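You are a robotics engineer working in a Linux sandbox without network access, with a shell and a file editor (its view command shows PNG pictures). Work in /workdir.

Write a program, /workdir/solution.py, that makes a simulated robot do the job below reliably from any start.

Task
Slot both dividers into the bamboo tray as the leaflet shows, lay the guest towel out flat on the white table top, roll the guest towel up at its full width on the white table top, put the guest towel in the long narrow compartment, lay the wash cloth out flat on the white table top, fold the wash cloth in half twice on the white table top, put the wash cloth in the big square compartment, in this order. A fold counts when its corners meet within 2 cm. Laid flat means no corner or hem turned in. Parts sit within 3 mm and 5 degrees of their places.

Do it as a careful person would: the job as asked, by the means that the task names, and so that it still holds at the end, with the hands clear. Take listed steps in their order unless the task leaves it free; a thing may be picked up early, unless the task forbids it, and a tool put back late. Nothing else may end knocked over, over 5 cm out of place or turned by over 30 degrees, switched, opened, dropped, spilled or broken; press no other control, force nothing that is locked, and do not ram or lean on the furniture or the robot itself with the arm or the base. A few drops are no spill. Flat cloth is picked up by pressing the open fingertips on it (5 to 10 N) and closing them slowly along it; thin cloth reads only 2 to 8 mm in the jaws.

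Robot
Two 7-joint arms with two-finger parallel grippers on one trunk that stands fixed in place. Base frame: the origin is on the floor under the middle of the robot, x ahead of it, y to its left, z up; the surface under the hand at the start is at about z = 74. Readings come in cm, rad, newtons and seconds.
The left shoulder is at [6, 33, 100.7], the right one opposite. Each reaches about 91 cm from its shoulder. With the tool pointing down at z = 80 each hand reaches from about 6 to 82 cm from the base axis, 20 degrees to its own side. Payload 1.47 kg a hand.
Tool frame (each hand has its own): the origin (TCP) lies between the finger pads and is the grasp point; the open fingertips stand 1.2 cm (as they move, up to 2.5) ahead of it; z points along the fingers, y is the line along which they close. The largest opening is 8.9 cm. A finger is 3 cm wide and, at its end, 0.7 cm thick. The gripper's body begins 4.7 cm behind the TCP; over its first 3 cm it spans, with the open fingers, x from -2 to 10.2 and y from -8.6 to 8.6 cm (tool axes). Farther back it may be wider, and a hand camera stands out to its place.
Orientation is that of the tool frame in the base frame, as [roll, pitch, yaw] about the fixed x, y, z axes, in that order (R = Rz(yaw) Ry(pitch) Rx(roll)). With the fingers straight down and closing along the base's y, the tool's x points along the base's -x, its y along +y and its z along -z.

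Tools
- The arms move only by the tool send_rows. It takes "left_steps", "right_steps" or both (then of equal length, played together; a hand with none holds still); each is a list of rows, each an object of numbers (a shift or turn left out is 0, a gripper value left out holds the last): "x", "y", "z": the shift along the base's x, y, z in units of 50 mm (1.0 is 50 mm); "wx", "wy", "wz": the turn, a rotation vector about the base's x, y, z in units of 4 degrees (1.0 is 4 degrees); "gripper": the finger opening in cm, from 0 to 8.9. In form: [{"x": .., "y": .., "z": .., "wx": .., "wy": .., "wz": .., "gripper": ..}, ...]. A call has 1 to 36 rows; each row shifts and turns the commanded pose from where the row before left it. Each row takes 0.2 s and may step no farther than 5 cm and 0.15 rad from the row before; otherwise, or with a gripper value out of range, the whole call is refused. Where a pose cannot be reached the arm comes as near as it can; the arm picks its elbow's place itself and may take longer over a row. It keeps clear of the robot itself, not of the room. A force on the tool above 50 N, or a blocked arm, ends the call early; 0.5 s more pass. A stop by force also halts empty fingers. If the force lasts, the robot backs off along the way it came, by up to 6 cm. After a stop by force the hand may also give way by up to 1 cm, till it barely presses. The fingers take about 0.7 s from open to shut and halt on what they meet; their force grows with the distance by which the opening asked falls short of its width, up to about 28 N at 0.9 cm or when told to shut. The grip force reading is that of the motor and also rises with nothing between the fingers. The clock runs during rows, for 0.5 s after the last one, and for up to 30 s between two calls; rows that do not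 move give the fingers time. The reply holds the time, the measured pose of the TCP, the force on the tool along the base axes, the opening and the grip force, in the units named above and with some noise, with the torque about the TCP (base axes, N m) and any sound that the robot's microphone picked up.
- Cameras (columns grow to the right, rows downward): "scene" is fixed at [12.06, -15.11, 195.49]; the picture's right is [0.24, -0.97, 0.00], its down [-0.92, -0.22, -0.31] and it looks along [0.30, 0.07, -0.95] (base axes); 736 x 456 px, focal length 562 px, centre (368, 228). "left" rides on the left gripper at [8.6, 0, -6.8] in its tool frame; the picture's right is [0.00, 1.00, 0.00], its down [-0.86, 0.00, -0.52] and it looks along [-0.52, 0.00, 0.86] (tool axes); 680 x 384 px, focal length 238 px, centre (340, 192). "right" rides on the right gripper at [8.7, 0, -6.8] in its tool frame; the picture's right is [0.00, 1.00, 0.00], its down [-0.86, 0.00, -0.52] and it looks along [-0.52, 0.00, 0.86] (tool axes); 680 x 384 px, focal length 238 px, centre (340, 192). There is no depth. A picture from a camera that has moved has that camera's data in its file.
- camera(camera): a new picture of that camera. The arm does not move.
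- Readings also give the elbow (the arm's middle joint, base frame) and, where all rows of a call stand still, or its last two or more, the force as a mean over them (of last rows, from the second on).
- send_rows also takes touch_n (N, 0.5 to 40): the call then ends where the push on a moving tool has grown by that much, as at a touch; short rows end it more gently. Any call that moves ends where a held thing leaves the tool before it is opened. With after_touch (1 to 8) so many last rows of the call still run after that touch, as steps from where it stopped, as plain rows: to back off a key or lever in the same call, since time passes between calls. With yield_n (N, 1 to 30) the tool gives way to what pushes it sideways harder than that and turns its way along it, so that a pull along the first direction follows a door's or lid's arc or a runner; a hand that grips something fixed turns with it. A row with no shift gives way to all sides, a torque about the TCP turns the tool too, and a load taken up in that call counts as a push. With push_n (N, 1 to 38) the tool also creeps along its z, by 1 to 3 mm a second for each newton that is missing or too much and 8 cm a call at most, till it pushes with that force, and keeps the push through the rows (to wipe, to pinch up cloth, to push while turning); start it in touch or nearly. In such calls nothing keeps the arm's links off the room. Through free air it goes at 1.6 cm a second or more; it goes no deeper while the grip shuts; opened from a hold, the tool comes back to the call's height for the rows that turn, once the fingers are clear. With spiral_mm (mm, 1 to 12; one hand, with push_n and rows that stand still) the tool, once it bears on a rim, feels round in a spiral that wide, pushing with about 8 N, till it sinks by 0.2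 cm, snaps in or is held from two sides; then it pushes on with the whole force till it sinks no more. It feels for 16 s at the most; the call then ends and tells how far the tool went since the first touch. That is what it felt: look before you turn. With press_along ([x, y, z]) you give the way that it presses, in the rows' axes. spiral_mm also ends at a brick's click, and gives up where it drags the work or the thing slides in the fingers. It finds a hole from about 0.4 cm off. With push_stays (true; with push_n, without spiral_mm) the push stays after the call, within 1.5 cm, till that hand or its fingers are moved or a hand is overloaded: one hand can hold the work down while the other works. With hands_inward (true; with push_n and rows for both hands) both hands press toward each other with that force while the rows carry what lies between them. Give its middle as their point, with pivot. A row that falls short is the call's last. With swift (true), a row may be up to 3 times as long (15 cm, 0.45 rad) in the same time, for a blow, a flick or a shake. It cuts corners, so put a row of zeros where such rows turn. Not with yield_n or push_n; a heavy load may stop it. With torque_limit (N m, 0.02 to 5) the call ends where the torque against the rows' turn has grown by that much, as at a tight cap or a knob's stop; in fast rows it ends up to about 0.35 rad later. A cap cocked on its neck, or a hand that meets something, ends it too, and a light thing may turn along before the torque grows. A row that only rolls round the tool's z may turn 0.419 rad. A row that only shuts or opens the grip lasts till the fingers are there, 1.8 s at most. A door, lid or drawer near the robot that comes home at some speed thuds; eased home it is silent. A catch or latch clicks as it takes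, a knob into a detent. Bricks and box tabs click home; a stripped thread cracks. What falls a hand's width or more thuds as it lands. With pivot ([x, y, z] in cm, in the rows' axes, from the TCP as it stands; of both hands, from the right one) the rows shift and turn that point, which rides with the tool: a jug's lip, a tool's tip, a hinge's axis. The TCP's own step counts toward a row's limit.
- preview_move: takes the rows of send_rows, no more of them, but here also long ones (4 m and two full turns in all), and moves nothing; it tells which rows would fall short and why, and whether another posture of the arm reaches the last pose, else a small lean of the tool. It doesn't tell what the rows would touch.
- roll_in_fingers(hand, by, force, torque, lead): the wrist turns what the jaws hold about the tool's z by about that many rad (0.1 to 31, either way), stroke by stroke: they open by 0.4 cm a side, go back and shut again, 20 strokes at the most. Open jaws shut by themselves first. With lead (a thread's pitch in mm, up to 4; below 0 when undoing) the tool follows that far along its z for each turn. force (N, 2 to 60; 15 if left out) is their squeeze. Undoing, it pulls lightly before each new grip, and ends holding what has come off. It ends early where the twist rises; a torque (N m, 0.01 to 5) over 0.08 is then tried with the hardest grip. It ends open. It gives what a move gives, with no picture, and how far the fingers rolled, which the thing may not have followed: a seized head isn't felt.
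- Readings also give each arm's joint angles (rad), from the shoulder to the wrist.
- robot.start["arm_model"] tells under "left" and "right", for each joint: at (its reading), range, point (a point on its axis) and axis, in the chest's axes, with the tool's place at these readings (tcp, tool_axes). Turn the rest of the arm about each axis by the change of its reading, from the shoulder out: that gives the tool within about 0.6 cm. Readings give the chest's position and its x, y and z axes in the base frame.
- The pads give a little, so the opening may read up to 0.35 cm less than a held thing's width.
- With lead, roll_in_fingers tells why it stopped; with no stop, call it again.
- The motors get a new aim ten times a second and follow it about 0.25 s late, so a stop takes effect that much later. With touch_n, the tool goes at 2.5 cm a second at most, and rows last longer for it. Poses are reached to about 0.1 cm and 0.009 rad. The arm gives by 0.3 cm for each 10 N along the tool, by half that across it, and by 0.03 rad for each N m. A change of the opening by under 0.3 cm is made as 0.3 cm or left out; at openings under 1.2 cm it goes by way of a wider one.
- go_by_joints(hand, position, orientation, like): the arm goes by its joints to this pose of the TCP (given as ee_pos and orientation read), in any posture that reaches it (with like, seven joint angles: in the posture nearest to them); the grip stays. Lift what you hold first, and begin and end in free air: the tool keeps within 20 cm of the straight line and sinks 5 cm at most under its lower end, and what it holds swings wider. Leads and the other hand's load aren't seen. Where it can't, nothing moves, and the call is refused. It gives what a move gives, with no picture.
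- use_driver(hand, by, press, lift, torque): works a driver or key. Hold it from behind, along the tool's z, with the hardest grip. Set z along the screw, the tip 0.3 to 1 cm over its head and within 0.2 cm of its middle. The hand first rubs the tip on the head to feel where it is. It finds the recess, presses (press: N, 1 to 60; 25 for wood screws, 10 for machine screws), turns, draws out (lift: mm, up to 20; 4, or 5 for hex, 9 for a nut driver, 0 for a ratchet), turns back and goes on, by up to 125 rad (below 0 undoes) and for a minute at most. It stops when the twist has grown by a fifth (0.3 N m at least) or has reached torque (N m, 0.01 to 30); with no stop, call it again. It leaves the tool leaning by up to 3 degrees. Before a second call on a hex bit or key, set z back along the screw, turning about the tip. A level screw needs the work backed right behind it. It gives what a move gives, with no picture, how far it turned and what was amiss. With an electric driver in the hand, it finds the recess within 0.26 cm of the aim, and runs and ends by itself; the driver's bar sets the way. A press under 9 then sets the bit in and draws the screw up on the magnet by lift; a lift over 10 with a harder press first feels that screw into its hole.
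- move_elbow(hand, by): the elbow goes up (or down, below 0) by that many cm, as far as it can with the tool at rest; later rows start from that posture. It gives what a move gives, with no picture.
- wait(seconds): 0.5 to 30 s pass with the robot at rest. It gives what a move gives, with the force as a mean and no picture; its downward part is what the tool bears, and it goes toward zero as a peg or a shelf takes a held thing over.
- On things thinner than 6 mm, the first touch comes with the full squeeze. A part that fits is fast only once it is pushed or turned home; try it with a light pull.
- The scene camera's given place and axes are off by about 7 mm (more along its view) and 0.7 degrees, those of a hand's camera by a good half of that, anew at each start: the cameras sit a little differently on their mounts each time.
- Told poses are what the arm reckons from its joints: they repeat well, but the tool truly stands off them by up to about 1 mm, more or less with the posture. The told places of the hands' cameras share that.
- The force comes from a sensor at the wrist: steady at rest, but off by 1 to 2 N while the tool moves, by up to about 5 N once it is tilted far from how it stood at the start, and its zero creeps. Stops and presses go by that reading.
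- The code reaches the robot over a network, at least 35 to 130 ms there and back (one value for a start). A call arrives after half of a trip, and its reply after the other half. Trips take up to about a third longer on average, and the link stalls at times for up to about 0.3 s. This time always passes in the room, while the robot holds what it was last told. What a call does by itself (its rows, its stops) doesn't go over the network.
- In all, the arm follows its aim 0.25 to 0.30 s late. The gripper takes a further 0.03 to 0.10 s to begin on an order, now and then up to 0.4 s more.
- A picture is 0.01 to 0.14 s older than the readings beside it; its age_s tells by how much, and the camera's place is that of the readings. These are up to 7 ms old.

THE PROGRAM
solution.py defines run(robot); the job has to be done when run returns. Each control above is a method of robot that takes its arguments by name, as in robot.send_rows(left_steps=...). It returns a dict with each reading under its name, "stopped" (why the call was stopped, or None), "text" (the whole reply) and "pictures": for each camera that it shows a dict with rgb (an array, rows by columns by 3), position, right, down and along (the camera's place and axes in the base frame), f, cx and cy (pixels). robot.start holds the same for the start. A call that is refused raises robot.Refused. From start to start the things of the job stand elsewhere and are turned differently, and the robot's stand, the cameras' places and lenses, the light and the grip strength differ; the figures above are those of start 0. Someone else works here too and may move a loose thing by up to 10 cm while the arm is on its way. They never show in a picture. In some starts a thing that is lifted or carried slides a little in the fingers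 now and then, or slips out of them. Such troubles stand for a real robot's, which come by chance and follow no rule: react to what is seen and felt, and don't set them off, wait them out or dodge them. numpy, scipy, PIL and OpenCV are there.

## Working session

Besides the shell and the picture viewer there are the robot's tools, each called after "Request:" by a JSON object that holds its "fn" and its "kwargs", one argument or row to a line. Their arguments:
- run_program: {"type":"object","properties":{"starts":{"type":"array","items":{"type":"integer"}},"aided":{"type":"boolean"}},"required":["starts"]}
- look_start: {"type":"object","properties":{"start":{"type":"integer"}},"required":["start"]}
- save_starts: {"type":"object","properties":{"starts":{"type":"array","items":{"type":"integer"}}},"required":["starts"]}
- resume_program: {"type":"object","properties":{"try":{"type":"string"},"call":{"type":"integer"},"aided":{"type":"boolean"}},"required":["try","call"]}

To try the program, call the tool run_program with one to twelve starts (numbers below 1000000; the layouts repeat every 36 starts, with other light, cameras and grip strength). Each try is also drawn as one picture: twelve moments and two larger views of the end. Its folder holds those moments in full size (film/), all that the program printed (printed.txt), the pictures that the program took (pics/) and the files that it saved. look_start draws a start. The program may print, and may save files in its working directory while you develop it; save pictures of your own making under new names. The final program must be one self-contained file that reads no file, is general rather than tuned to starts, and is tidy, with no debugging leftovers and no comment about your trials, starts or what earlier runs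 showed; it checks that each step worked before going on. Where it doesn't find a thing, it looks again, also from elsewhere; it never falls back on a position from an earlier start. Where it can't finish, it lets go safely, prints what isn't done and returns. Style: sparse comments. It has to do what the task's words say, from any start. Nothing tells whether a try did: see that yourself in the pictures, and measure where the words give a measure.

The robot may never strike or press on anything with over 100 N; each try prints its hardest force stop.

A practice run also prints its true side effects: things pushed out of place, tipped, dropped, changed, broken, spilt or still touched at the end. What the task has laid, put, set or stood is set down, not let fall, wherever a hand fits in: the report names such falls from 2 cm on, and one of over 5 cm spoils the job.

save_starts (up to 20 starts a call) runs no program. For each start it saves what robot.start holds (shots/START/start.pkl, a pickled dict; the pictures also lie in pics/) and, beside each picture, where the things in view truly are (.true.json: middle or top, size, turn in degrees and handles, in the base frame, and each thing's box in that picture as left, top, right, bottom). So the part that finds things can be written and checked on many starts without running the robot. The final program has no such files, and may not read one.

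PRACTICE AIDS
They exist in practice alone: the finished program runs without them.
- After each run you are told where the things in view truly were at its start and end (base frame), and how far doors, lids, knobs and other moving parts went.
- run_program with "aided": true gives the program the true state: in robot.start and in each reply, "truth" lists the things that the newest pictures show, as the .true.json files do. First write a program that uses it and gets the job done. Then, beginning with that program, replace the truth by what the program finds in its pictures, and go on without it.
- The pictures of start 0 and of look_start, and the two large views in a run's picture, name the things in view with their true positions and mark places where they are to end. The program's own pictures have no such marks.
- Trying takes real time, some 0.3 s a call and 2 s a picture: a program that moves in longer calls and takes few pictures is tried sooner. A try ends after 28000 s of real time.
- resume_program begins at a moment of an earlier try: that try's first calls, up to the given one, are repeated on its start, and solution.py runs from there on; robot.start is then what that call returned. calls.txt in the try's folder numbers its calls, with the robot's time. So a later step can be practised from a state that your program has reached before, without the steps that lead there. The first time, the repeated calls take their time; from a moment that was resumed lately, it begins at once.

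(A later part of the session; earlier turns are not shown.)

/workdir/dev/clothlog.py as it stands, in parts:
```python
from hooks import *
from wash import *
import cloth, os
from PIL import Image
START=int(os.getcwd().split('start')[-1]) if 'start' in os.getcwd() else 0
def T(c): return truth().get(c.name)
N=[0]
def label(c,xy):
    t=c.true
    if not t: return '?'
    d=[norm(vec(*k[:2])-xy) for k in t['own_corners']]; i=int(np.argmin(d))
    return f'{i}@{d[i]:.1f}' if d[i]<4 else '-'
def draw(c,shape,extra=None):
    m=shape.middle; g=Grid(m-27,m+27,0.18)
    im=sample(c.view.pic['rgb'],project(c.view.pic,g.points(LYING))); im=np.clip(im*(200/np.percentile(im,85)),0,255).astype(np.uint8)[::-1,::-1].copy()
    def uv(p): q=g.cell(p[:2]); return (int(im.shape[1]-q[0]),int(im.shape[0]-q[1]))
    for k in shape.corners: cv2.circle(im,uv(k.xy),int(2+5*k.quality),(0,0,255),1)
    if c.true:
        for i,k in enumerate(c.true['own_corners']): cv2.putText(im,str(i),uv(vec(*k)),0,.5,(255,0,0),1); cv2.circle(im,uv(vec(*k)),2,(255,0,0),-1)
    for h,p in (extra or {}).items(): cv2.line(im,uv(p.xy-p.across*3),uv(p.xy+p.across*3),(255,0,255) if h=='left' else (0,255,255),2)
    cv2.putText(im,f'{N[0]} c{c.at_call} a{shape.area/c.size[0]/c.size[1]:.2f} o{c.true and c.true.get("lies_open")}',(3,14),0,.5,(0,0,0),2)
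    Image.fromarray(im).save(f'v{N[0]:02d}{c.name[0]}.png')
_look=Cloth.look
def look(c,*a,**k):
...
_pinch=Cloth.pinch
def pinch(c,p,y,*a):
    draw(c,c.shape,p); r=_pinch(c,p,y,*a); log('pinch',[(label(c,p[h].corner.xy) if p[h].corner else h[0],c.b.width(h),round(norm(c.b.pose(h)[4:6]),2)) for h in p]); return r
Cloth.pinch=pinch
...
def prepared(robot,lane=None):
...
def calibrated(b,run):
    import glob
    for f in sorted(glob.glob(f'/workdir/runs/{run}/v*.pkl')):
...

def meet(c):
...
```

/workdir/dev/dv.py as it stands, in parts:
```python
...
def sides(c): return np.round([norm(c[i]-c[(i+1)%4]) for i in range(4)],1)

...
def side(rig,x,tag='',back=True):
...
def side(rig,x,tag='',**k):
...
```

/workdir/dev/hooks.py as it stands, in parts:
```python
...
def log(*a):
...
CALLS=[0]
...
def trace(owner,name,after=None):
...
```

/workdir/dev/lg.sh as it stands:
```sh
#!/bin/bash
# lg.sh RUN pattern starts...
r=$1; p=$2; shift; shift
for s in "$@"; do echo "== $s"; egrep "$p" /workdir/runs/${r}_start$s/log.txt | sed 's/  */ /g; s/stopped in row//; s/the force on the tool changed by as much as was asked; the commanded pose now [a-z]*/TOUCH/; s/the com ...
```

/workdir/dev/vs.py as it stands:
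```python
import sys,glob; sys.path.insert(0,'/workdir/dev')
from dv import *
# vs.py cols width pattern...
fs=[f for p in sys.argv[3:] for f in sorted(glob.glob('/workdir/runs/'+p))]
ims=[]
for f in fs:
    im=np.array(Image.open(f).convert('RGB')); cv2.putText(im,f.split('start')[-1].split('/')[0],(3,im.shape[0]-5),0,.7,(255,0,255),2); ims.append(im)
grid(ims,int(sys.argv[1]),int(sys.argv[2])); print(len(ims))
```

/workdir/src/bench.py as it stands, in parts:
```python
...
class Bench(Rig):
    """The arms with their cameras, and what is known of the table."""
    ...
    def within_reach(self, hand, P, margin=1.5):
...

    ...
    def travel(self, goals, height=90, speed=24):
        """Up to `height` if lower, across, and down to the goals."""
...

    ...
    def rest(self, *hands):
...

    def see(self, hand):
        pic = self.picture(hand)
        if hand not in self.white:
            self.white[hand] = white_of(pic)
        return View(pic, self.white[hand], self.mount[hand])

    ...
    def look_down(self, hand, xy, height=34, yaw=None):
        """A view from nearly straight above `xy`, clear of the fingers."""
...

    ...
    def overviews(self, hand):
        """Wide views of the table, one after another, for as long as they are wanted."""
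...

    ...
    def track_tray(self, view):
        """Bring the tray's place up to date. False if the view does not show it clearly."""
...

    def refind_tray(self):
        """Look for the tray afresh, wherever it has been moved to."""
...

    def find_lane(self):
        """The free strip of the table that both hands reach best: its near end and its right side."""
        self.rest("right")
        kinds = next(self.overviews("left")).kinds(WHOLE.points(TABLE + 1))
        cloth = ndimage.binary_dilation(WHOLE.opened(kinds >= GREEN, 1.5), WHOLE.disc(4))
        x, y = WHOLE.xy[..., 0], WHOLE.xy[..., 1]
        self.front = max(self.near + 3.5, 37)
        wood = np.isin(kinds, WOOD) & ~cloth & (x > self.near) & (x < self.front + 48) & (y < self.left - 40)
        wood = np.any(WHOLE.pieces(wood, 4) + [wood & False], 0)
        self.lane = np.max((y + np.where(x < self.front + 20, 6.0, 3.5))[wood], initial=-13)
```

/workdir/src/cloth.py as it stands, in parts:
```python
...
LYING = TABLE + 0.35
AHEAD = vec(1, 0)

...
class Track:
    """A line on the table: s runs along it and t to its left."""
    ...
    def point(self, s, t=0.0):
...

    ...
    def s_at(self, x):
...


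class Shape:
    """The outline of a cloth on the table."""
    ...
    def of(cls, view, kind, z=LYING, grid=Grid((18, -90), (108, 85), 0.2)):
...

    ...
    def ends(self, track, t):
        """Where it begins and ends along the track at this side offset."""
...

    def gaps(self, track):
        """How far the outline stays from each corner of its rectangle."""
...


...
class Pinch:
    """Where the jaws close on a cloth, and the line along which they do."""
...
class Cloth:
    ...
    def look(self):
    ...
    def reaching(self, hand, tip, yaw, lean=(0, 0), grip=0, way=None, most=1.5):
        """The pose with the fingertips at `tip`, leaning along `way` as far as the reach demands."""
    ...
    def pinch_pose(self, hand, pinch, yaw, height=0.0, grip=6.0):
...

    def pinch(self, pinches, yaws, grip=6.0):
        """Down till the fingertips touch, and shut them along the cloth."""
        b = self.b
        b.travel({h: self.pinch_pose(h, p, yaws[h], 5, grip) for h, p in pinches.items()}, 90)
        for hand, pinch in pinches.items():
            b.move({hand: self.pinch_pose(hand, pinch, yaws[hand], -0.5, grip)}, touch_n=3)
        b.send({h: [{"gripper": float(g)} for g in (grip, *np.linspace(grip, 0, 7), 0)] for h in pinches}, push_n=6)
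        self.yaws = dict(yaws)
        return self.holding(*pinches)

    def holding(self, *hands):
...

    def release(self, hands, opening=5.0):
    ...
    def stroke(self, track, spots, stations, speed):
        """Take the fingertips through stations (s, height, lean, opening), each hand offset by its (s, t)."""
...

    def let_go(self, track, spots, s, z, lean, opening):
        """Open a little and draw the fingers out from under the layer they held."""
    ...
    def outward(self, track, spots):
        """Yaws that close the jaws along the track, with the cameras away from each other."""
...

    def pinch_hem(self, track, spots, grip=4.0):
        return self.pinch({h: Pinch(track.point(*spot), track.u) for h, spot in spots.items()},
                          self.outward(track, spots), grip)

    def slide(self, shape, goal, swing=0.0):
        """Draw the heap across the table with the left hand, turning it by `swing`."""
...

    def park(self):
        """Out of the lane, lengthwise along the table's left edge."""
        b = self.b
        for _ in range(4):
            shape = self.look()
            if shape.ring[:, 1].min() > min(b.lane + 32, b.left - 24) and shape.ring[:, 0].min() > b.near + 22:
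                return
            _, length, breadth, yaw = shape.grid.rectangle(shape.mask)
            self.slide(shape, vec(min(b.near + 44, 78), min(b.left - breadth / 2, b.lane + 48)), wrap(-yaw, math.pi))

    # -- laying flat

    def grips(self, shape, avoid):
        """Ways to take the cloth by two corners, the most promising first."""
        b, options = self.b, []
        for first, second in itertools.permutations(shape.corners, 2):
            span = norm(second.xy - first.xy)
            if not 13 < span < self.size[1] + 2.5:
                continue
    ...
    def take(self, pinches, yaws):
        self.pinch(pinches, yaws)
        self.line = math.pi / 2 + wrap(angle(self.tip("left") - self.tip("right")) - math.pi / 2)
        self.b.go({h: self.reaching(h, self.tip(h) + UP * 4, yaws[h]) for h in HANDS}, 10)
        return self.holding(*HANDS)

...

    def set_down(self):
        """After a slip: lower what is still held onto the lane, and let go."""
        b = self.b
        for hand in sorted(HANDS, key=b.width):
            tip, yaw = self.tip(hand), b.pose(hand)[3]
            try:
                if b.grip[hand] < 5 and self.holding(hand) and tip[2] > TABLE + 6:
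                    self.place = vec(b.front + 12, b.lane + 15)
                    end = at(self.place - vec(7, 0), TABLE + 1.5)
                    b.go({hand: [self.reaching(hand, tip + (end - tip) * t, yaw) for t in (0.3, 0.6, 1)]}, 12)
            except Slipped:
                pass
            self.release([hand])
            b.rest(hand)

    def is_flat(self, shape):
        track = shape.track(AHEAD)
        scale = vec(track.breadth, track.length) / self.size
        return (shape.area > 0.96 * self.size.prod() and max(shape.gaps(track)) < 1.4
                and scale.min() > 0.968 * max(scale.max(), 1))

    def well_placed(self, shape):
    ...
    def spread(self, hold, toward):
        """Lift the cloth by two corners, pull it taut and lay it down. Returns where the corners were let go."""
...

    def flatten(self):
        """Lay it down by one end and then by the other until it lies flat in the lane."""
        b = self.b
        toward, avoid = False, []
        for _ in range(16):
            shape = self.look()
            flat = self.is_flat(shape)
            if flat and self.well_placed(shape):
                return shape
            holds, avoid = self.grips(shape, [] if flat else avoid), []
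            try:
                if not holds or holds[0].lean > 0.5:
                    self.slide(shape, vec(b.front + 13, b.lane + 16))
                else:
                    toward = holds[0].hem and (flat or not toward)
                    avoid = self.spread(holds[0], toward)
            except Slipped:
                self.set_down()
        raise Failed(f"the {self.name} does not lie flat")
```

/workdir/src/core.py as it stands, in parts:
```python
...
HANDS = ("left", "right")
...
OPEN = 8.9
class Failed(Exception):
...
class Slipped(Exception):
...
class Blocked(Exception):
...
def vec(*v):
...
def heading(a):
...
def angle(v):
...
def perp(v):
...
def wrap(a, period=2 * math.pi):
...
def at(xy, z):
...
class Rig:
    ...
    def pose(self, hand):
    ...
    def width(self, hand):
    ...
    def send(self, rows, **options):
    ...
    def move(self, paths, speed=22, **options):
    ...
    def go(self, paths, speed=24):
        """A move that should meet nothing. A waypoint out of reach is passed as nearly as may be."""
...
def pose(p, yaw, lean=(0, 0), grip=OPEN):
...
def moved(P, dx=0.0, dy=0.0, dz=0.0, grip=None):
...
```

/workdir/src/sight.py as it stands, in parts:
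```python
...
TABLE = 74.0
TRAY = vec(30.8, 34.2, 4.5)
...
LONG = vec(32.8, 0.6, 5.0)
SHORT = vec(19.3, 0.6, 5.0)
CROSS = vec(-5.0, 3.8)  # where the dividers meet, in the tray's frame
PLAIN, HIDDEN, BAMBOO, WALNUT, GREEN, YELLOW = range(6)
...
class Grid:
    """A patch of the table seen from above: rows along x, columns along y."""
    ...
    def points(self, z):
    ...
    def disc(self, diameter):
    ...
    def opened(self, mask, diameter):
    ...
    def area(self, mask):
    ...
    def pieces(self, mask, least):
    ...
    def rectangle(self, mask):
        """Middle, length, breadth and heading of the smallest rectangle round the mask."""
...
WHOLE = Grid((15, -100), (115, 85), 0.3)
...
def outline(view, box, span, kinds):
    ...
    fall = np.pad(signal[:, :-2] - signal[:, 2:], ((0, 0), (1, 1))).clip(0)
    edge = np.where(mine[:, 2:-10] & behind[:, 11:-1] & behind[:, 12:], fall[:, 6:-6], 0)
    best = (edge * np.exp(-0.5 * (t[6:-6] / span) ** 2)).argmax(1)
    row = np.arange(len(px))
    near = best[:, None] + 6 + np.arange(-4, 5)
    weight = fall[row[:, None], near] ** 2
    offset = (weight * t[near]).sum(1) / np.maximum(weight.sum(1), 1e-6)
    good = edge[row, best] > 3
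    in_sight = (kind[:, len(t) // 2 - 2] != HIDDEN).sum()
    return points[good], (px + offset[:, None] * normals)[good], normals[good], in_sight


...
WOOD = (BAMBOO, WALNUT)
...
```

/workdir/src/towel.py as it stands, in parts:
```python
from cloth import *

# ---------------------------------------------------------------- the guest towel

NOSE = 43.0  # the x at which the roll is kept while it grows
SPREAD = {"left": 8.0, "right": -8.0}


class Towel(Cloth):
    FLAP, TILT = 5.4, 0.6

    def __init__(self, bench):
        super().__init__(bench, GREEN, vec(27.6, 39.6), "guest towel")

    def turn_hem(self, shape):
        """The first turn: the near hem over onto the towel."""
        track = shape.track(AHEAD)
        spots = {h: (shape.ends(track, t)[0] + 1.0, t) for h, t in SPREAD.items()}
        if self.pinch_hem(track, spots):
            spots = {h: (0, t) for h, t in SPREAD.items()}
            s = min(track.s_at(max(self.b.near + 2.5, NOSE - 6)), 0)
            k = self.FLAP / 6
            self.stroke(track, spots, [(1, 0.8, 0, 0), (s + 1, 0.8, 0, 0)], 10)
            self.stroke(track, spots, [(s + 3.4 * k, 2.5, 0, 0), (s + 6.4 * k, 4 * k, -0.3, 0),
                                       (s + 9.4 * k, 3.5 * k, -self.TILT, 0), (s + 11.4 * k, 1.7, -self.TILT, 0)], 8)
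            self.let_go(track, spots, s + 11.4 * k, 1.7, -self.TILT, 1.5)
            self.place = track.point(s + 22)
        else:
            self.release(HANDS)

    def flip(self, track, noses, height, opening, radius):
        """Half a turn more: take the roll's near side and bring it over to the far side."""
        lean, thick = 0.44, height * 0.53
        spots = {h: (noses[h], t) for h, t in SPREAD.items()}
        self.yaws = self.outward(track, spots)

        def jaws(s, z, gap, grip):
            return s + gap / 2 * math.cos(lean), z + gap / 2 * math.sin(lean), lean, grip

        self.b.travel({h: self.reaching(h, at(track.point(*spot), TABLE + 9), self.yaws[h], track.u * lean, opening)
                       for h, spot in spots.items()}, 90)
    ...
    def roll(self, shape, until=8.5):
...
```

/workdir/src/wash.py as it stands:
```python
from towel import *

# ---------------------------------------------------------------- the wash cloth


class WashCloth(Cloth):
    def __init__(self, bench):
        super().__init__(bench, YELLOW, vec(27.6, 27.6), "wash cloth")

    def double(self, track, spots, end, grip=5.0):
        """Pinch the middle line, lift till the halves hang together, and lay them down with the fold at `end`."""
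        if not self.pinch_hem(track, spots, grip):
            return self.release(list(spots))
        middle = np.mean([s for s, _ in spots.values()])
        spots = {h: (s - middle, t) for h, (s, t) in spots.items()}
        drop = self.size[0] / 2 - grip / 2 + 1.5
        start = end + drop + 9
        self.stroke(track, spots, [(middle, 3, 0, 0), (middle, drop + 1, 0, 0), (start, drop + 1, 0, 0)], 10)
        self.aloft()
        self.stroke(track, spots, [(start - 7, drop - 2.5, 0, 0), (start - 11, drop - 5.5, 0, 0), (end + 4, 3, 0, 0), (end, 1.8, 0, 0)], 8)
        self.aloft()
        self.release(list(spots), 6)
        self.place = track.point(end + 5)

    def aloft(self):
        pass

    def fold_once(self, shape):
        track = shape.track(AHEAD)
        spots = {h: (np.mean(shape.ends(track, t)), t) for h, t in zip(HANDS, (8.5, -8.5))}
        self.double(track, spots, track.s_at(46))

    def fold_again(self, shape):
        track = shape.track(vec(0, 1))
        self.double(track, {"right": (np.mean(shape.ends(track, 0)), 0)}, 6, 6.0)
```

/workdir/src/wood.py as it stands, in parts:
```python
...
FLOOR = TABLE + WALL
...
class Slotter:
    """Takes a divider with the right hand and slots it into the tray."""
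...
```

```bash
cd /workdir; python - <<'E'
def sub(p,old,new,cnt=1):
    s=open(p).read(); assert old in s,(p,old[:40]); open(p,'w').write(s.replace(old,new,cnt))
def between(p,a,b,new):
    s=open(p).read(); i=s.index(a); j=s.index(b,i) if b else len(s); open(p,'w').write(s[:i]+new+s[j:])

sub('src/sight.py',"in_sight = (kind[:, len(t) // 2 - 2] != HIDDEN).sum()","in_sight = np.isin(kind[:, len(t) // 2 - 2], (PLAIN, BAMBOO, WALNUT)).sum()")
between('src/bench.py','    def find_lane(self)',None,'''    def find_lane(self):
        """The free strip of the table that both hands reach best: its near end and its right side."""
        self.rest("right")
        self.front, self.lane = max(self.near + 3.5, 37), -13.0
        self.widen_lane(next(self.overviews("left")), 0)

    def widen_lane(self, view, least):
        """Keep the lane clear of the rack and the tray, if they stand in it by more than `least`."""
        kinds = view.kinds(WHOLE.points(TABLE + 1))
        cloth = ndimage.binary_dilation(WHOLE.opened(kinds >= GREEN, 1.5), WHOLE.disc(4))
        x, y = WHOLE.xy[..., 0], WHOLE.xy[..., 1]
        wood = np.isin(kinds, WOOD) & ~cloth & (x > self.near) & (x < self.front + 48) & (y < self.left - 40)
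        wood = np.any(WHOLE.pieces(wood, 4) + [wood & False], 0)
        lane = np.max((y + np.where(x < self.front + 20, 6.0, 3.5))[wood], initial=self.lane)
        if lane > self.lane + least:
            self.lane = lane
''')

p='src/cloth.py'
sub(p,'''    def pinch(self, pinches, yaws, grip=6.0):
        """Down till the fingertips touch, and shut them along the cloth."""
        b = self.b
        b.travel({h: self.pinch_pose(h, p, yaws[h], 5, grip) for h, p in pinches.items()}, 90)
        for hand, pinch in pinches.items():
            b.move({hand: self.pinch_pose(hand, pinch, yaws[hand], -0.5, grip)}, touch_n=3)
        b.send({h: [{"gripper": float(g)} for g in (grip, *np.linspace(grip, 0, 7), 0)] for h in pinches}, push_n=6)
        self.yaws = dict(yaws)
        return self.holding(*pinches)
''','''    def pinch(self, pinches, yaws, grip=6.0, hover=5.0, shift=(0, 0)):
        """Down till the fingertips touch, and shut them along the cloth while the hand moves by `shift`."""
        b = self.b
        b.travel({h: self.pinch_pose(h, p, yaws[h], hover, grip) for h, p in pinches.items()}, 90)
        for hand, pinch in pinches.items():
            b.move({hand: self.pinch_pose(hand, pinch, yaws[hand], -0.5, grip)}, touch_n=3)
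        if max(self.tip(h)[2] for h in pinches) > TABLE + 3.5:
            return False
        closing = [{"gripper": float(g), "x": shift[0] / 30, "y": shift[1] / 30} for g in np.linspace(grip, 0, 7)[1:]]
        b.send({h: [{"gripper": grip}] * 2 + closing + [{}] for h in pinches}, push_n=6)
        self.yaws = dict(yaws)
        return self.holding(*pinches)
''')
sub(p,'''    def pinch_hem(self, track, spots, grip=4.0):
        return self.pinch({h: Pinch(track.point(*spot), track.u) for h, spot in spots.items()},
                          self.outward(track, spots), grip)
''','''    def pinch_along(self, track, spots, grip=4.0, shift=0.0):
        pinches = {h: Pinch(track.point(*spot), track.u) for h, spot in spots.items()}
        if not self.pinch(pinches, self.outward(track, spots), grip, shift=(track.u * shift).tolist()):
            raise Slipped(self.name)
''')
between(p,'    def park(self)','    # -- laying flat','''    def retrieve(self, shape):
        """Lift the cloth out of the tray, or from beside it, and bring it to the lane."""
        b = self.b
        b.rest("left")
        view = b.look_down("right", shape.middle, 36)
        if not b.track_tray(view):
            b.refind_tray()
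        shape = Shape.of(view, self.kind, TABLE + 2.5) or shape
        depth = ndimage.distance_transform_edt(shape.mask)[shape.mask] * shape.grid.step
        spots = shape.grid.xy[shape.mask]
        x, y = ((spots - b.tray.p[:2]) @ b.tray.R[:2, :2]).T
        walls = (np.abs(np.abs(x) - TRAY[0] / 2), np.abs(x - CROSS[0]), np.abs(np.abs(y) - TRAY[1] / 2) - 2,
                 np.where(x > CROSS[0], np.abs(y - CROSS[1]) - 2, 9))
        spot = spots[np.argmax(np.minimum(depth + 1, np.min(walls, 0)))]
        yaw = b.yaw("right", spot, b.tray.yaw, math.pi)
        if self.pinch({"right": Pinch(spot, perp(heading(yaw)))}, {"right": yaw}, 5.0, 10):
            high = [at(spot, TABLE + 32), vec(b.front + 20, b.lane + 12, TABLE + 32)]
            b.go({"right": [b.within_reach("right", self.reaching("right", p, yaw)) for p in high]}, 14)
        self.set_down()

    def in_lane(self, kind):
        """Whether the last look showed any of that material in the lane."""
        b = self.b
        grid = Grid((b.front, b.lane), (b.front + 42, min(b.lane + 30, b.left - 24)), 0.5)
        return grid.area(self.view.kinds(grid.points(LYING)) == kind) > 12

    def park(self):
        """Out of the lane, lengthwise along the table's left edge."""
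        b = self.b
        self.place = None
        for _ in range(4):
            shape = self.look()
            if shape.ring[:, 1].min() > min(b.lane + 33, b.left - 23) and shape.ring[:, 0].min() > b.near + 24:
                return
            _, length, breadth, yaw = shape.grid.rectangle(shape.mask)
            try:
                self.slide(shape, vec(min(b.near + 50, 80), min(b.left - breadth / 2, b.lane + 50)), wrap(-yaw, math.pi))
            except (Slipped, Blocked):
                self.set_down()

''')
sub(p,'''        self.pinch(pinches, yaws)
        self.line''','''        if not self.pinch(pinches, yaws):
            return False
        self.line''')
between(p,'    def set_down(self)','    def is_flat','''    def set_down(self):
        """Lower whatever is still held onto the lane, let go and draw back."""
        b = self.b
        for hand in sorted(HANDS, key=b.width):
            tip, yaw = self.tip(hand), b.pose(hand)[3]
            try:
                if b.grip[hand] < 5 and self.holding(hand) and tip[2] > TABLE + 6:
                    self.place = vec(b.front + 12, b.lane + 15)
                    end = at(self.place - vec(7, 0), TABLE + 1.5)
                    over = at(self.place + vec(4, 0), tip[2])
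                    b.go({hand: [self.reaching(hand, p, yaw, grip=b.grip[hand]) for p in (over, (over + end) / 2, end)]}, 12)
            except (Slipped, Blocked):
                pass
            if tip[2] < TABLE + 25 or b.grip[hand] < 5:
                self.release([hand], max(b.width(hand) + 1, 5))
            b.rest(hand)

''')
between(p,'    def flatten(self)',None,'''    def flatten(self, other=None):
        """Lay it down by one end and then by the other until it lies flat in the lane."""
        b = self.b
        toward, avoid = False, []
        for _ in range(16):
            shape = self.look()
            b.widen_lane(self.view, 2.5)
            flat = self.is_flat(shape)
            if flat and self.well_placed(shape):
                return shape
            if other and self.in_lane(other.kind):
                other.park()
                shape = self.look()
            holds, avoid = self.grips(shape, [] if flat else avoid), []
            try:
                if shape.middle[1] < b.lane - 4:
                    self.retrieve(shape)
                elif not holds or holds[0].lean > 0.5:
                    self.slide(shape, vec(b.front + 13, b.lane + 16))
                else:
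                    toward = holds[0].hem and (flat or not toward)
                    avoid = self.spread(holds[0], toward)
            except (Slipped, Blocked):
                self.set_down()
        raise Failed(f"the {self.name} does not lie flat")

    # -- putting away

    def over_tray(self, hover):
        """With the cloth in the right hand, go to `hover()` and see where the tray is now."""
        b = self.b
        for _ in range(3):
            b.go({"right": b.within_reach("right", hover())}, 16)
            b.send({"right": [{}]})
            if not self.holding("right"):
                raise Slipped(self.name)
            if b.track_tray(b.see("right")):
                return
            b.refind_tray()
        raise Failed("the tray was lost from sight")

    def in_tray(self, middle, size, height):
        """The cloth's extent along the tray's axes if it lies within that compartment."""
        b = self.b
        self.place = b.tray.point(middle)[:2]
        self.view = b.look_down("right", self.place, 36)
        b.track_tray(self.view)
        shape = Shape.of(self.view, self.kind, FLOOR + height)
        if shape:
            local = (shape.ring - b.tray.point(middle)[:2]) @ b.tray.R[:2, :2]
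            if np.all(np.abs(local) < size / 2 + 0.7):
                return np.ptp(np.percentile(local, (4, 96), axis=0), axis=0)
        return None

    def run(self, other=None):
        for _ in range(5):
            try:
                track = self.shape_up(self.flatten(other))
                if track and self.stow(track):
                    return
            except (Slipped, Blocked):
                self.set_down()
        raise Failed(f"the {self.name} is not in its compartment as it should be")
''')
open('src/towel.py','w').write('''from cloth import *

# ---------------------------------------------------------------- the guest towel

NOSE = 43.0  # the x at which the roll is kept while it grows
SPREAD = {"left": 8.0, "right": -8.0}
ABREAST = {h: (0, t) for h, t in SPREAD.items()}
NARROW = vec(-10.05, 0, 0), vec(9.5, 33.0)


class Towel(Cloth):
    def __init__(self, bench):
        super().__init__(bench, GREEN, vec(27.6, 39.6), "guest towel")

    def turn_hem(self, shape):
        """The first turn: the near hem over onto the towel."""
        track = shape.track(AHEAD)
        self.pinch_along(track, {h: (shape.ends(track, t)[0] + 1.0, t) for h, t in SPREAD.items()})
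        s = min(track.s_at(max(self.b.near + 2.5, NOSE - 6)), 0)
        end = (s + 10.3, 1.7, -0.6)
        self.stroke(track, ABREAST, [(1, 0.8, 0, 0), (s + 1, 0.8, 0, 0)], 10)
        self.stroke(track, ABREAST, [(s + 3.1, 2.5, 0, 0), (s + 5.8, 3.6, -0.3, 0), (s + 8.5, 3.2, -0.6, 0), (*end, 0)], 8)
        self.let_go(track, ABREAST, *end, 1.5)
        self.place = track.point(s + 22)

    def flip(self, track, noses, thick, opening, radius):
        """Half a turn more: take the roll's near side and bring it over to the far side."""
        lean = 0.44
        spots = {h: (noses[h], t) for h, t in SPREAD.items()}
        self.yaws = self.outward(track, spots)

        def jaws(s, z, gap, grip):
            return s + gap / 2 * math.cos(lean), z + gap / 2 * math.sin(lean), lean, grip

        self.b.travel({h: self.reaching(h, at(track.point(*spot), TABLE + 9), self.yaws[h], track.u * 0.2, opening)
                       for h, spot in spots.items()}, 88)
        stations = [jaws(s, z, opening, opening) for s, z in ((-1.5, 5), (-1, 0.4), (-0.1, 0.4))]
        for grip in np.linspace(opening, 0, 9)[1:]:
            gap = max(grip, thick)
            stations.append(jaws((opening - gap) * 0.3 - 0.1, max(0.4, 0.1 + 0.8 * thick - gap * math.sin(lean)), gap, grip))
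        self.stroke(track, spots, stations + stations[-1:] * 2, 15)
        if not self.holding(*HANDS):
            raise Slipped(self.name)
        nose = np.mean(list(noses.values()))
        pivot = min(track.s_at(NOSE - 1.3), nose + 3)
        end = (pivot + radius + 0.5, 1.3 + 0.4 * thick, -0.6)
        self.stroke(track, ABREAST, [(0.7 * nose + 0.3 * pivot - 0.9, 0.6 + 0.7 * radius, 0.17, 0), (pivot, 0.8 + radius, -0.26, 0),
                                     (pivot + 0.7 * radius, 1 + 0.7 * radius, -0.5, 0), (*end, 0)], 8)
        self.let_go(track, ABREAST, *end, thick + 0.6)
        self.place = track.point(pivot + track.length / 2 - 3)

    def wrap_tail(self, track, noses, hems):
        """Bring the last of the towel up and over the roll."""
        self.pinch_along(track, {h: (hems[h] - 1.0, t) for h, t in SPREAD.items()})
        nose, hem, r = np.mean(list(noses.values())), np.mean(list(hems.values())), 2.4
        shift = max(track.s_at(NOSE + 4) - nose, 0)
        far, near = nose + 3.2, nose + 2.1
        free = hem - 2.2 - far
        stations = [(hem - 1 + shift, 0.8, 0, 0)]
        for a in np.linspace(0.35, 3 * math.pi / 2, 14):
            centre, left = (far, free - r * a) if a <= math.pi else (near, free - r * a - (far - near))
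            if left < 0:
                break
            s, z = vec(centre + shift, r) + heading(a - math.pi / 2) * r + heading(a) * left
            stations.append((s, max(z + 0.6 * (a > 2), 2.0), 0.5 * min(a / math.pi, 1) ** 2, 0))
        self.stroke(track, ABREAST, stations, 9)
        self.let_go(track, ABREAST, *stations[-1][:3], 1.8)
        self.place = track.point(nose + shift + 3)

    def shape_up(self, shape):
        """Roll it up. Returns the roll's track, or None if it has gone wrong."""
        self.turn_hem(shape)
        turns = 0
        for _ in range(14):
            shape = self.look()
            track = shape.track(AHEAD)
            raised = Shape.of(self.view, self.kind, TABLE + min(0.95 + 0.5 * turns, 2.3))
            if (abs(track.breadth - self.size[0] - 0.7) > 2.2 or track.length > 35.5 or abs(track.u[1]) > 0.4
                    or shape.area < 0.78 * track.length * track.breadth):
                return None
            if track.length < 9.3:
                return raised.track(AHEAD) if turns > 2 else None
            noses = {h: raised.ends(track, t)[0] for h, t in SPREAD.items()}
            try:
                if turns == 0:
                    self.flip(track, noses, 0.8, 4.0, 4.8)
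                elif 12.5 < track.length < 17.5:
                    self.wrap_tail(track, noses, {h: shape.ends(track, t)[1] for h, t in SPREAD.items()})
                else:
                    self.flip(track, noses, min(0.8 + 0.16 * turns, 1.45), 3.2, 3.8)
                turns += 1
            except Slipped:
                self.release(HANDS, 3)
        return None

    def stow(self, track):
        b = self.b
        middle = track.point(track.length / 2)
        yaw = b.yaw("right", middle, angle(track.v), math.pi)

        def around(z, grip):
            return self.reaching("right", at(middle, TABLE + z), yaw, grip=grip, way=track.v)

        def over(z):
            goal = b.tray.point(NARROW[0])
            return pose(at(goal, z), b.yaw("right", goal, b.tray.yaw + math.pi / 2, math.pi), grip=2.8)

        b.travel({"right": around(7, OPEN)}, 90)
        if b.move({"right": around(0.5, OPEN)}, touch_n=5):
            raise Blocked("the roll is not where it was seen")
        b.go({"right": [around(0.4, grip) for grip in (7.5, 6, 4.5, 2.8, 2.8)]}, 10)
        b.go({"right": b.within_reach("right", moved(b.pose("right"), dz=18))}, 10)
        self.over_tray(lambda: over(95))
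        b.go({"right": [over(95), over(FLOOR + 10)]}, 10)
        b.move({"right": over(FLOOR + 3.0)}, touch_n=6)
        P = b.pose("right")
        b.go({"right": [moved(P, grip=4.5), moved(P, grip=6), moved(P, grip=6), moved(P, dz=10, grip=6)]}, 8)
        extent = self.in_tray(*NARROW, 3.0)
        return extent is not None and extent[1] > 24
''')
open('src/wash.py','w').write('''from towel import *

# ---------------------------------------------------------------- the wash cloth

SQUARE = vec(5.05, -6.5, 0), vec(19.5, 20.0)


class WashCloth(Cloth):
    def __init__(self, bench):
        super().__init__(bench, YELLOW, vec(27.6, 27.6), "wash cloth")

    def double(self, shape, track, sides, bias, grip, end):
        """Pinch the middle line, lift till the halves hang together, and draw them out with the fold at `end`."""
        self.pinch_along(track, {h: (np.mean(shape.ends(track, t)) + bias, t) for h, t in sides.items()}, grip)
        spots = {h: (0, t) for h, t in sides.items()}
        middle, drop = track.length / 2, (self.size[0] - grip) / 2 + 1.5
        start = end + drop + 9
        self.stroke(track, spots, [(middle, 3, 0, 0), (middle, drop + 1, 0, 0), (start, drop + 1, 0, 0)], 10)
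        self.stroke(track, spots, [(start - 7, drop - 2.5, 0, 0), (start - 11, drop - 5.5, 0, 0), (end + 4, 3, 0, 0),
                                   (end, 1.8, 0, 0)], 8)
        self.release(list(spots), 4)
        self.place = track.point(end + 5)

    def folded(self, about, length, breadth, height):
        """Its outline and track if no layer stands out so far that the corners would not meet."""
        self.look()
        shape = Shape.of(self.view, self.kind, TABLE + height)
        track = shape.track(about)
        if abs(track.length - length) < 1.0 and abs(track.breadth - breadth) < 1.2 and max(shape.gaps(track)) < 1.8:
            return shape
        return None

    def shape_up(self, shape):
        """Fold it twice. Returns the track from the second fold to the loose edges, or None if it has gone wrong."""
        track = shape.track(AHEAD)
        self.double(shape, track, {"left": 8.5, "right": -8.5}, 0.3, 5.0, track.s_at(max(44, self.b.near + 6)))
        shape = self.folded(AHEAD, 13.7, 27.6, 0.7)
        if shape:
            self.double(shape, shape.track(LEFTWARD), {"right": 0}, 0.85, 6.0, 6)
            shape = self.folded(LEFTWARD, 14.0, 13.7, 1.3)
        if shape:
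            track = shape.track(LEFTWARD)
            return Track(track.point(shape.ends(track, 0)[0]), track.u)
        return None

    def stow(self, track):
        """Take it by its fold and draw it in over the compartment's edge, so that all layers trail."""
        b = self.b

        def way():
            u = heading(math.pi / 2 + wrap(b.tray.yaw, math.pi / 2))
            return Track(b.tray.point(SQUARE[0])[:2] + u * 9.8, u)

        def over(s, z):
            return self.reaching("right", at(way().point(-s), FLOOR + z), yaw + angle(way().u) - angle(track.u))

        self.pinch_along(track, {"right": (1.1, 0)}, 4.5, 1.6)
        yaw = self.yaws["right"]
        b.go({"right": [self.reaching("right", at(self.tip("right"), TABLE + z), yaw) for z in (4, 20)]}, 10)
        self.over_tray(lambda: over(-6, 19))
        b.go({"right": [over(-6, 17), over(0, 13.5), over(6, 9), over(11, 6), over(13.5, 3), over(15, 1.8)]}, 8)
        self.release(["right"], 4)
        extent = self.in_tray(*SQUARE, 1.3)
        return extent is not None and np.abs(extent - 14).max() < 1.8
''')
sub('src/cloth.py','AHEAD = vec(1, 0)','AHEAD, LEFTWARD = vec(1, 0), vec(0, 1)')
open('src/main.py','w').write('''from wash import *

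# ---------------------------------------------------------------- the job


def run(robot):
    bench = Bench(robot)
    towel, wash = Towel(bench), WashCloth(bench)
    steps = [("looking over the table", bench.survey),
             ("slotting the long divider", Slotter(bench, LONG, "long divider").run),
             ("slotting the short divider", Slotter(bench, SHORT, "short divider").run),
             ("clearing a place for the towel", lambda: (bench.find_lane(), wash.park())),
             ("laying out, rolling and stowing the guest towel", lambda: towel.run(wash)),
             ("laying out, folding and stowing the wash cloth", wash.run)]
    try:
        while steps:
            steps[0][1]()
            steps.pop(0)
    except (Failed, Slipped, Blocked, robot.Refused) as reason:
        print(f"Stopped: {reason}. Not done: " + "; ".join(name for name, _ in steps))
    bench.finish()
''')
sub('src/bench.py','    def see(self, hand)','''    def finish(self):
        """Set down whatever a hand still holds, and take both hands clear."""
        for hand in HANDS:
            try:
                if self.grip[hand] < self.width(hand) - 0.12:
                    self.move({hand: moved(self.pose(hand), dz=TABLE + 2 - self.pose(hand)[2])}, touch_n=4)
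                    self.go({hand: [moved(self.pose(hand), grip=min(self.width(hand) + 2, OPEN))] * 3})
                self.rest(hand)
            except (Slipped, Blocked, self.robot.Refused):
                print(f"The {hand} hand could not be taken clear.")

    def see(self, hand)''')
E
cat >> dev/clothlog.py <<'E'
trace(WashCloth,'double',lambda c,*a:[c.b.width(h) for h in HANDS])
_fo=WashCloth.folded
def folded(c,about,l,bb,h):
    r=_fo(c,about,l,bb,h); s=Shape.of(c.view,c.kind,TABLE+h); t=s.track(about)
    log('folded',r is not None,f'{t.length:.1f}x{t.breadth:.1f} gap{max(s.gaps(t)):.1f}',[round(float(np.ptp(s.ends(t,k*t.breadth))),1) for k in (-.33,0,.33)]); c.true and meet(c); return r
WashCloth.folded=folded
_in=Cloth.in_tray
def in_tray(c,*a):
    r=_in(c,*a); log('in_tray',c.name,r,T(c) and T(c)['top_z']); Image.fromarray(c.view.pic['rgb']).save(f't{CALLS[0]:03d}.png')
    if c.kind==YELLOW and T(c): meet(c)
    return r
Cloth.in_tray=in_tray
for n in ('flatten','set_down','retrieve','park'): trace(Cloth,n)
for k in (Towel,WashCloth): trace(k,'stow'); trace(k,'shape_up')
trace(Towel,'wrap_tail',lambda c,*a:c.widths); trace(Towel,'flip',lambda c,*a:c.widths)
trace(Bench,'refind_tray')
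E
sed -i 's/^def pinch(c,p,y,\*a):/def pinch(c,p,y,*a,**k):/; s/r=_pinch(c,p,y,\*a)/r=_pinch(c,p,y,*a,**k)/' dev/clothlog.py
cat > solution.py <<'E'
import sys; sys.path[:0]=['/workdir/dev']
from clothlog import *
def run(robot):
    b=prepared(robot,4.6); calibrated(b,'033_start0')
    c=WashCloth(b); c.place=vec(49,18)
    t=c.shape_up(c.look())
    if not t: t=c.shape.track(LEFTWARD)
    c.stow(t); b.finish()
E
```

```text
(no output)
```

Request:
{"fn": "resume_program", "kwargs": {
  "try": "041_start0",
  "call": 376,
  "aided": true
}}

```text
start 0: the program ran to its end; ended at 882 s after 28 calls; force stops 0; side effects: none; picture: runs/045_start0/film.png
truly, at the start (base frame, cm): bamboo tray middle [51.0, -46.8, 76.2], turned 173.0 degrees; long divider middle [62.0, -7.1, 76.9], turned -108.0 degrees; short divider middle [57.7, -5.6, 76.9], turned -108.0 degrees; guest towel middle [42.9, 31.3, 76.1], its own corners [[31.7, 27.8, 74.5], [45.3, 20.8, 76.9], [54.7, 21.0, 74.8], [34.2, 34.5, 78.6]], 29% lying open; white table top top [64.0, -5.0, 74.0], turned -90.0 degrees; long narrow compartment top [61.0, -47.9, 74.6], turned 173.0 degrees; wash cloth middle [69.7, 21.9, 76.0], its own corners [[74.3, 9.0, 74.3], [72.3, 23.0, 74.3], [72.8, 32.5, 74.3], [59.4, 19.0, 74.8]], 32% lying open; big square compartment top [46.8, -39.7, 74.6], turned 173.0 degrees; divider rack middle [59.8, -7.1, 74.9], turned -108.0 degrees; leaflet middle [84.8, -44.9, 87.3], turned -91.0 degrees
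truly, at the end (base frame, cm): bamboo tray middle [51.1, -46.6, 76.2], turned 174.0 degrees; long divider middle [55.8, -47.1, 77.1], turned -96.0 degrees; short divider middle [45.8, -49.8, 77.1], turned 173.0 degrees; guest towel middle [61.2, -48.1, 76.8], its own corners [[60.2, -34.4, 77.3], [55.4, -59.4, 78.4], [59.1, -61.7, 75.8], [63.9, -36.2, 76.0]], 18% lying open; white table top top [64.0, -5.0, 74.0], turned -90.0 degrees; long narrow compartment top [61.1, -47.7, 74.6], turned 174.0 degrees; wash cloth middle [45.3, -31.1, 76.4], its own corners [[53.7, -31.3, 78.1], [33.8, -18.3, 74.3], [57.9, -28.2, 74.3], [48.8, -48.6, 74.9]], 52% lying open; big square compartment top [46.9, -39.5, 74.6], turned 174.0 degrees
```

```bash
cd /workdir; W=400 dev/lg.sh 045 . 0; python dev/vs.py 3 500 '045_start0/v0[23]*.png' '045_start0/t*.png'
```

```text
== 0
[4 818s] look 1 w a0.98 0.98 o[34.5 17.3] 3d 27.3x27.6 gap0.9 74.9
[8 834s] pinch [('l', 0.48, 0.0), ('r', 0.48, 0.0)]
[11 845s] double [4.0, 3.96]
[15 853s] look 2 w a0.37 0.38 o[43.7 13.7] -1d 16.6x20.3 gap4.4 79.7
[15 853s] folded False 16.5x20.1 gap4.4 [13.7, 16.2, 12.7]
[15 853s] corners [[55.9, 3.8, 74.3], [43.0, 13.7, 74.5], [58.9, 24.7, 74.3], [56.6, 4.4, 74.6]] [1.0, 16.3, 16.5, 19.3, 20.4, 21.1] 79.7
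[15 853s] shape_up 
[18 862s] pinch [('r', 0.44, 0.0)]
[27 878s] in_tray wash cloth None 79.7
[27 878s] corners [[53.7, -31.3, 78.1], [33.8, -18.3, 74.3], [57.9, -28.2, 74.3], [48.8, -48.6, 74.9]] [6.5, 18.3, 22.3, 24.1, 26.1, 33.8] 79.7
[27 878s] stow -> False 
2
```

View /workdir/dev/a.png

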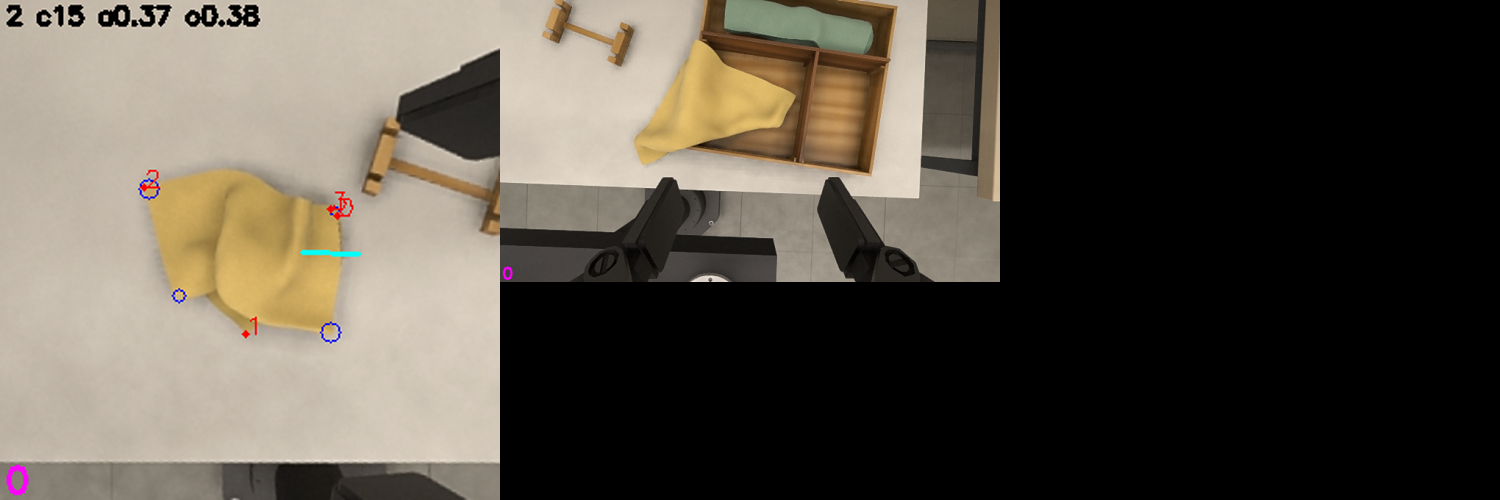

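```bash
cd /workdir; ls; wc -l src/*.py dev/*.py; cat solution.py; ls runs | tail -5
```

```text
dev
pics
runs
shots
solution.py
src
start0
   204 src/bench.py
   486 src/cloth.py
   252 src/core.py
    21 src/main.py
   329 src/sight.py
   119 src/towel.py
    64 src/wash.py
   322 src/wood.py
   289 dev/cloth_v1.py
    86 dev/clothlog.py
    10 dev/drv_flat.py
    35 dev/drv_wood.py
   162 dev/dv.py
    41 dev/hooks.py
    19 dev/mont.py
    13 dev/rows.py
    16 dev/sheet.py
    20 dev/t_div.py
    17 dev/t_flat.py
    32 dev/t_wood.py
    12 dev/tab.py
     8 dev/vs.py
  2557 total
import sys; sys.path[:0]=['/workdir/dev']
from clothlog import *
def run(robot):
    b=prepared(robot,4.6); calibrated(b,'033_start0')
    c=WashCloth(b); c.place=vec(49,18)
    t=c.shape_up(c.look())
    if not t: t=c.shape.track(LEFTWARD)
    c.stow(t); b.finish()
041_start0
042_start0
043_start0
044_start0
045_start0
```

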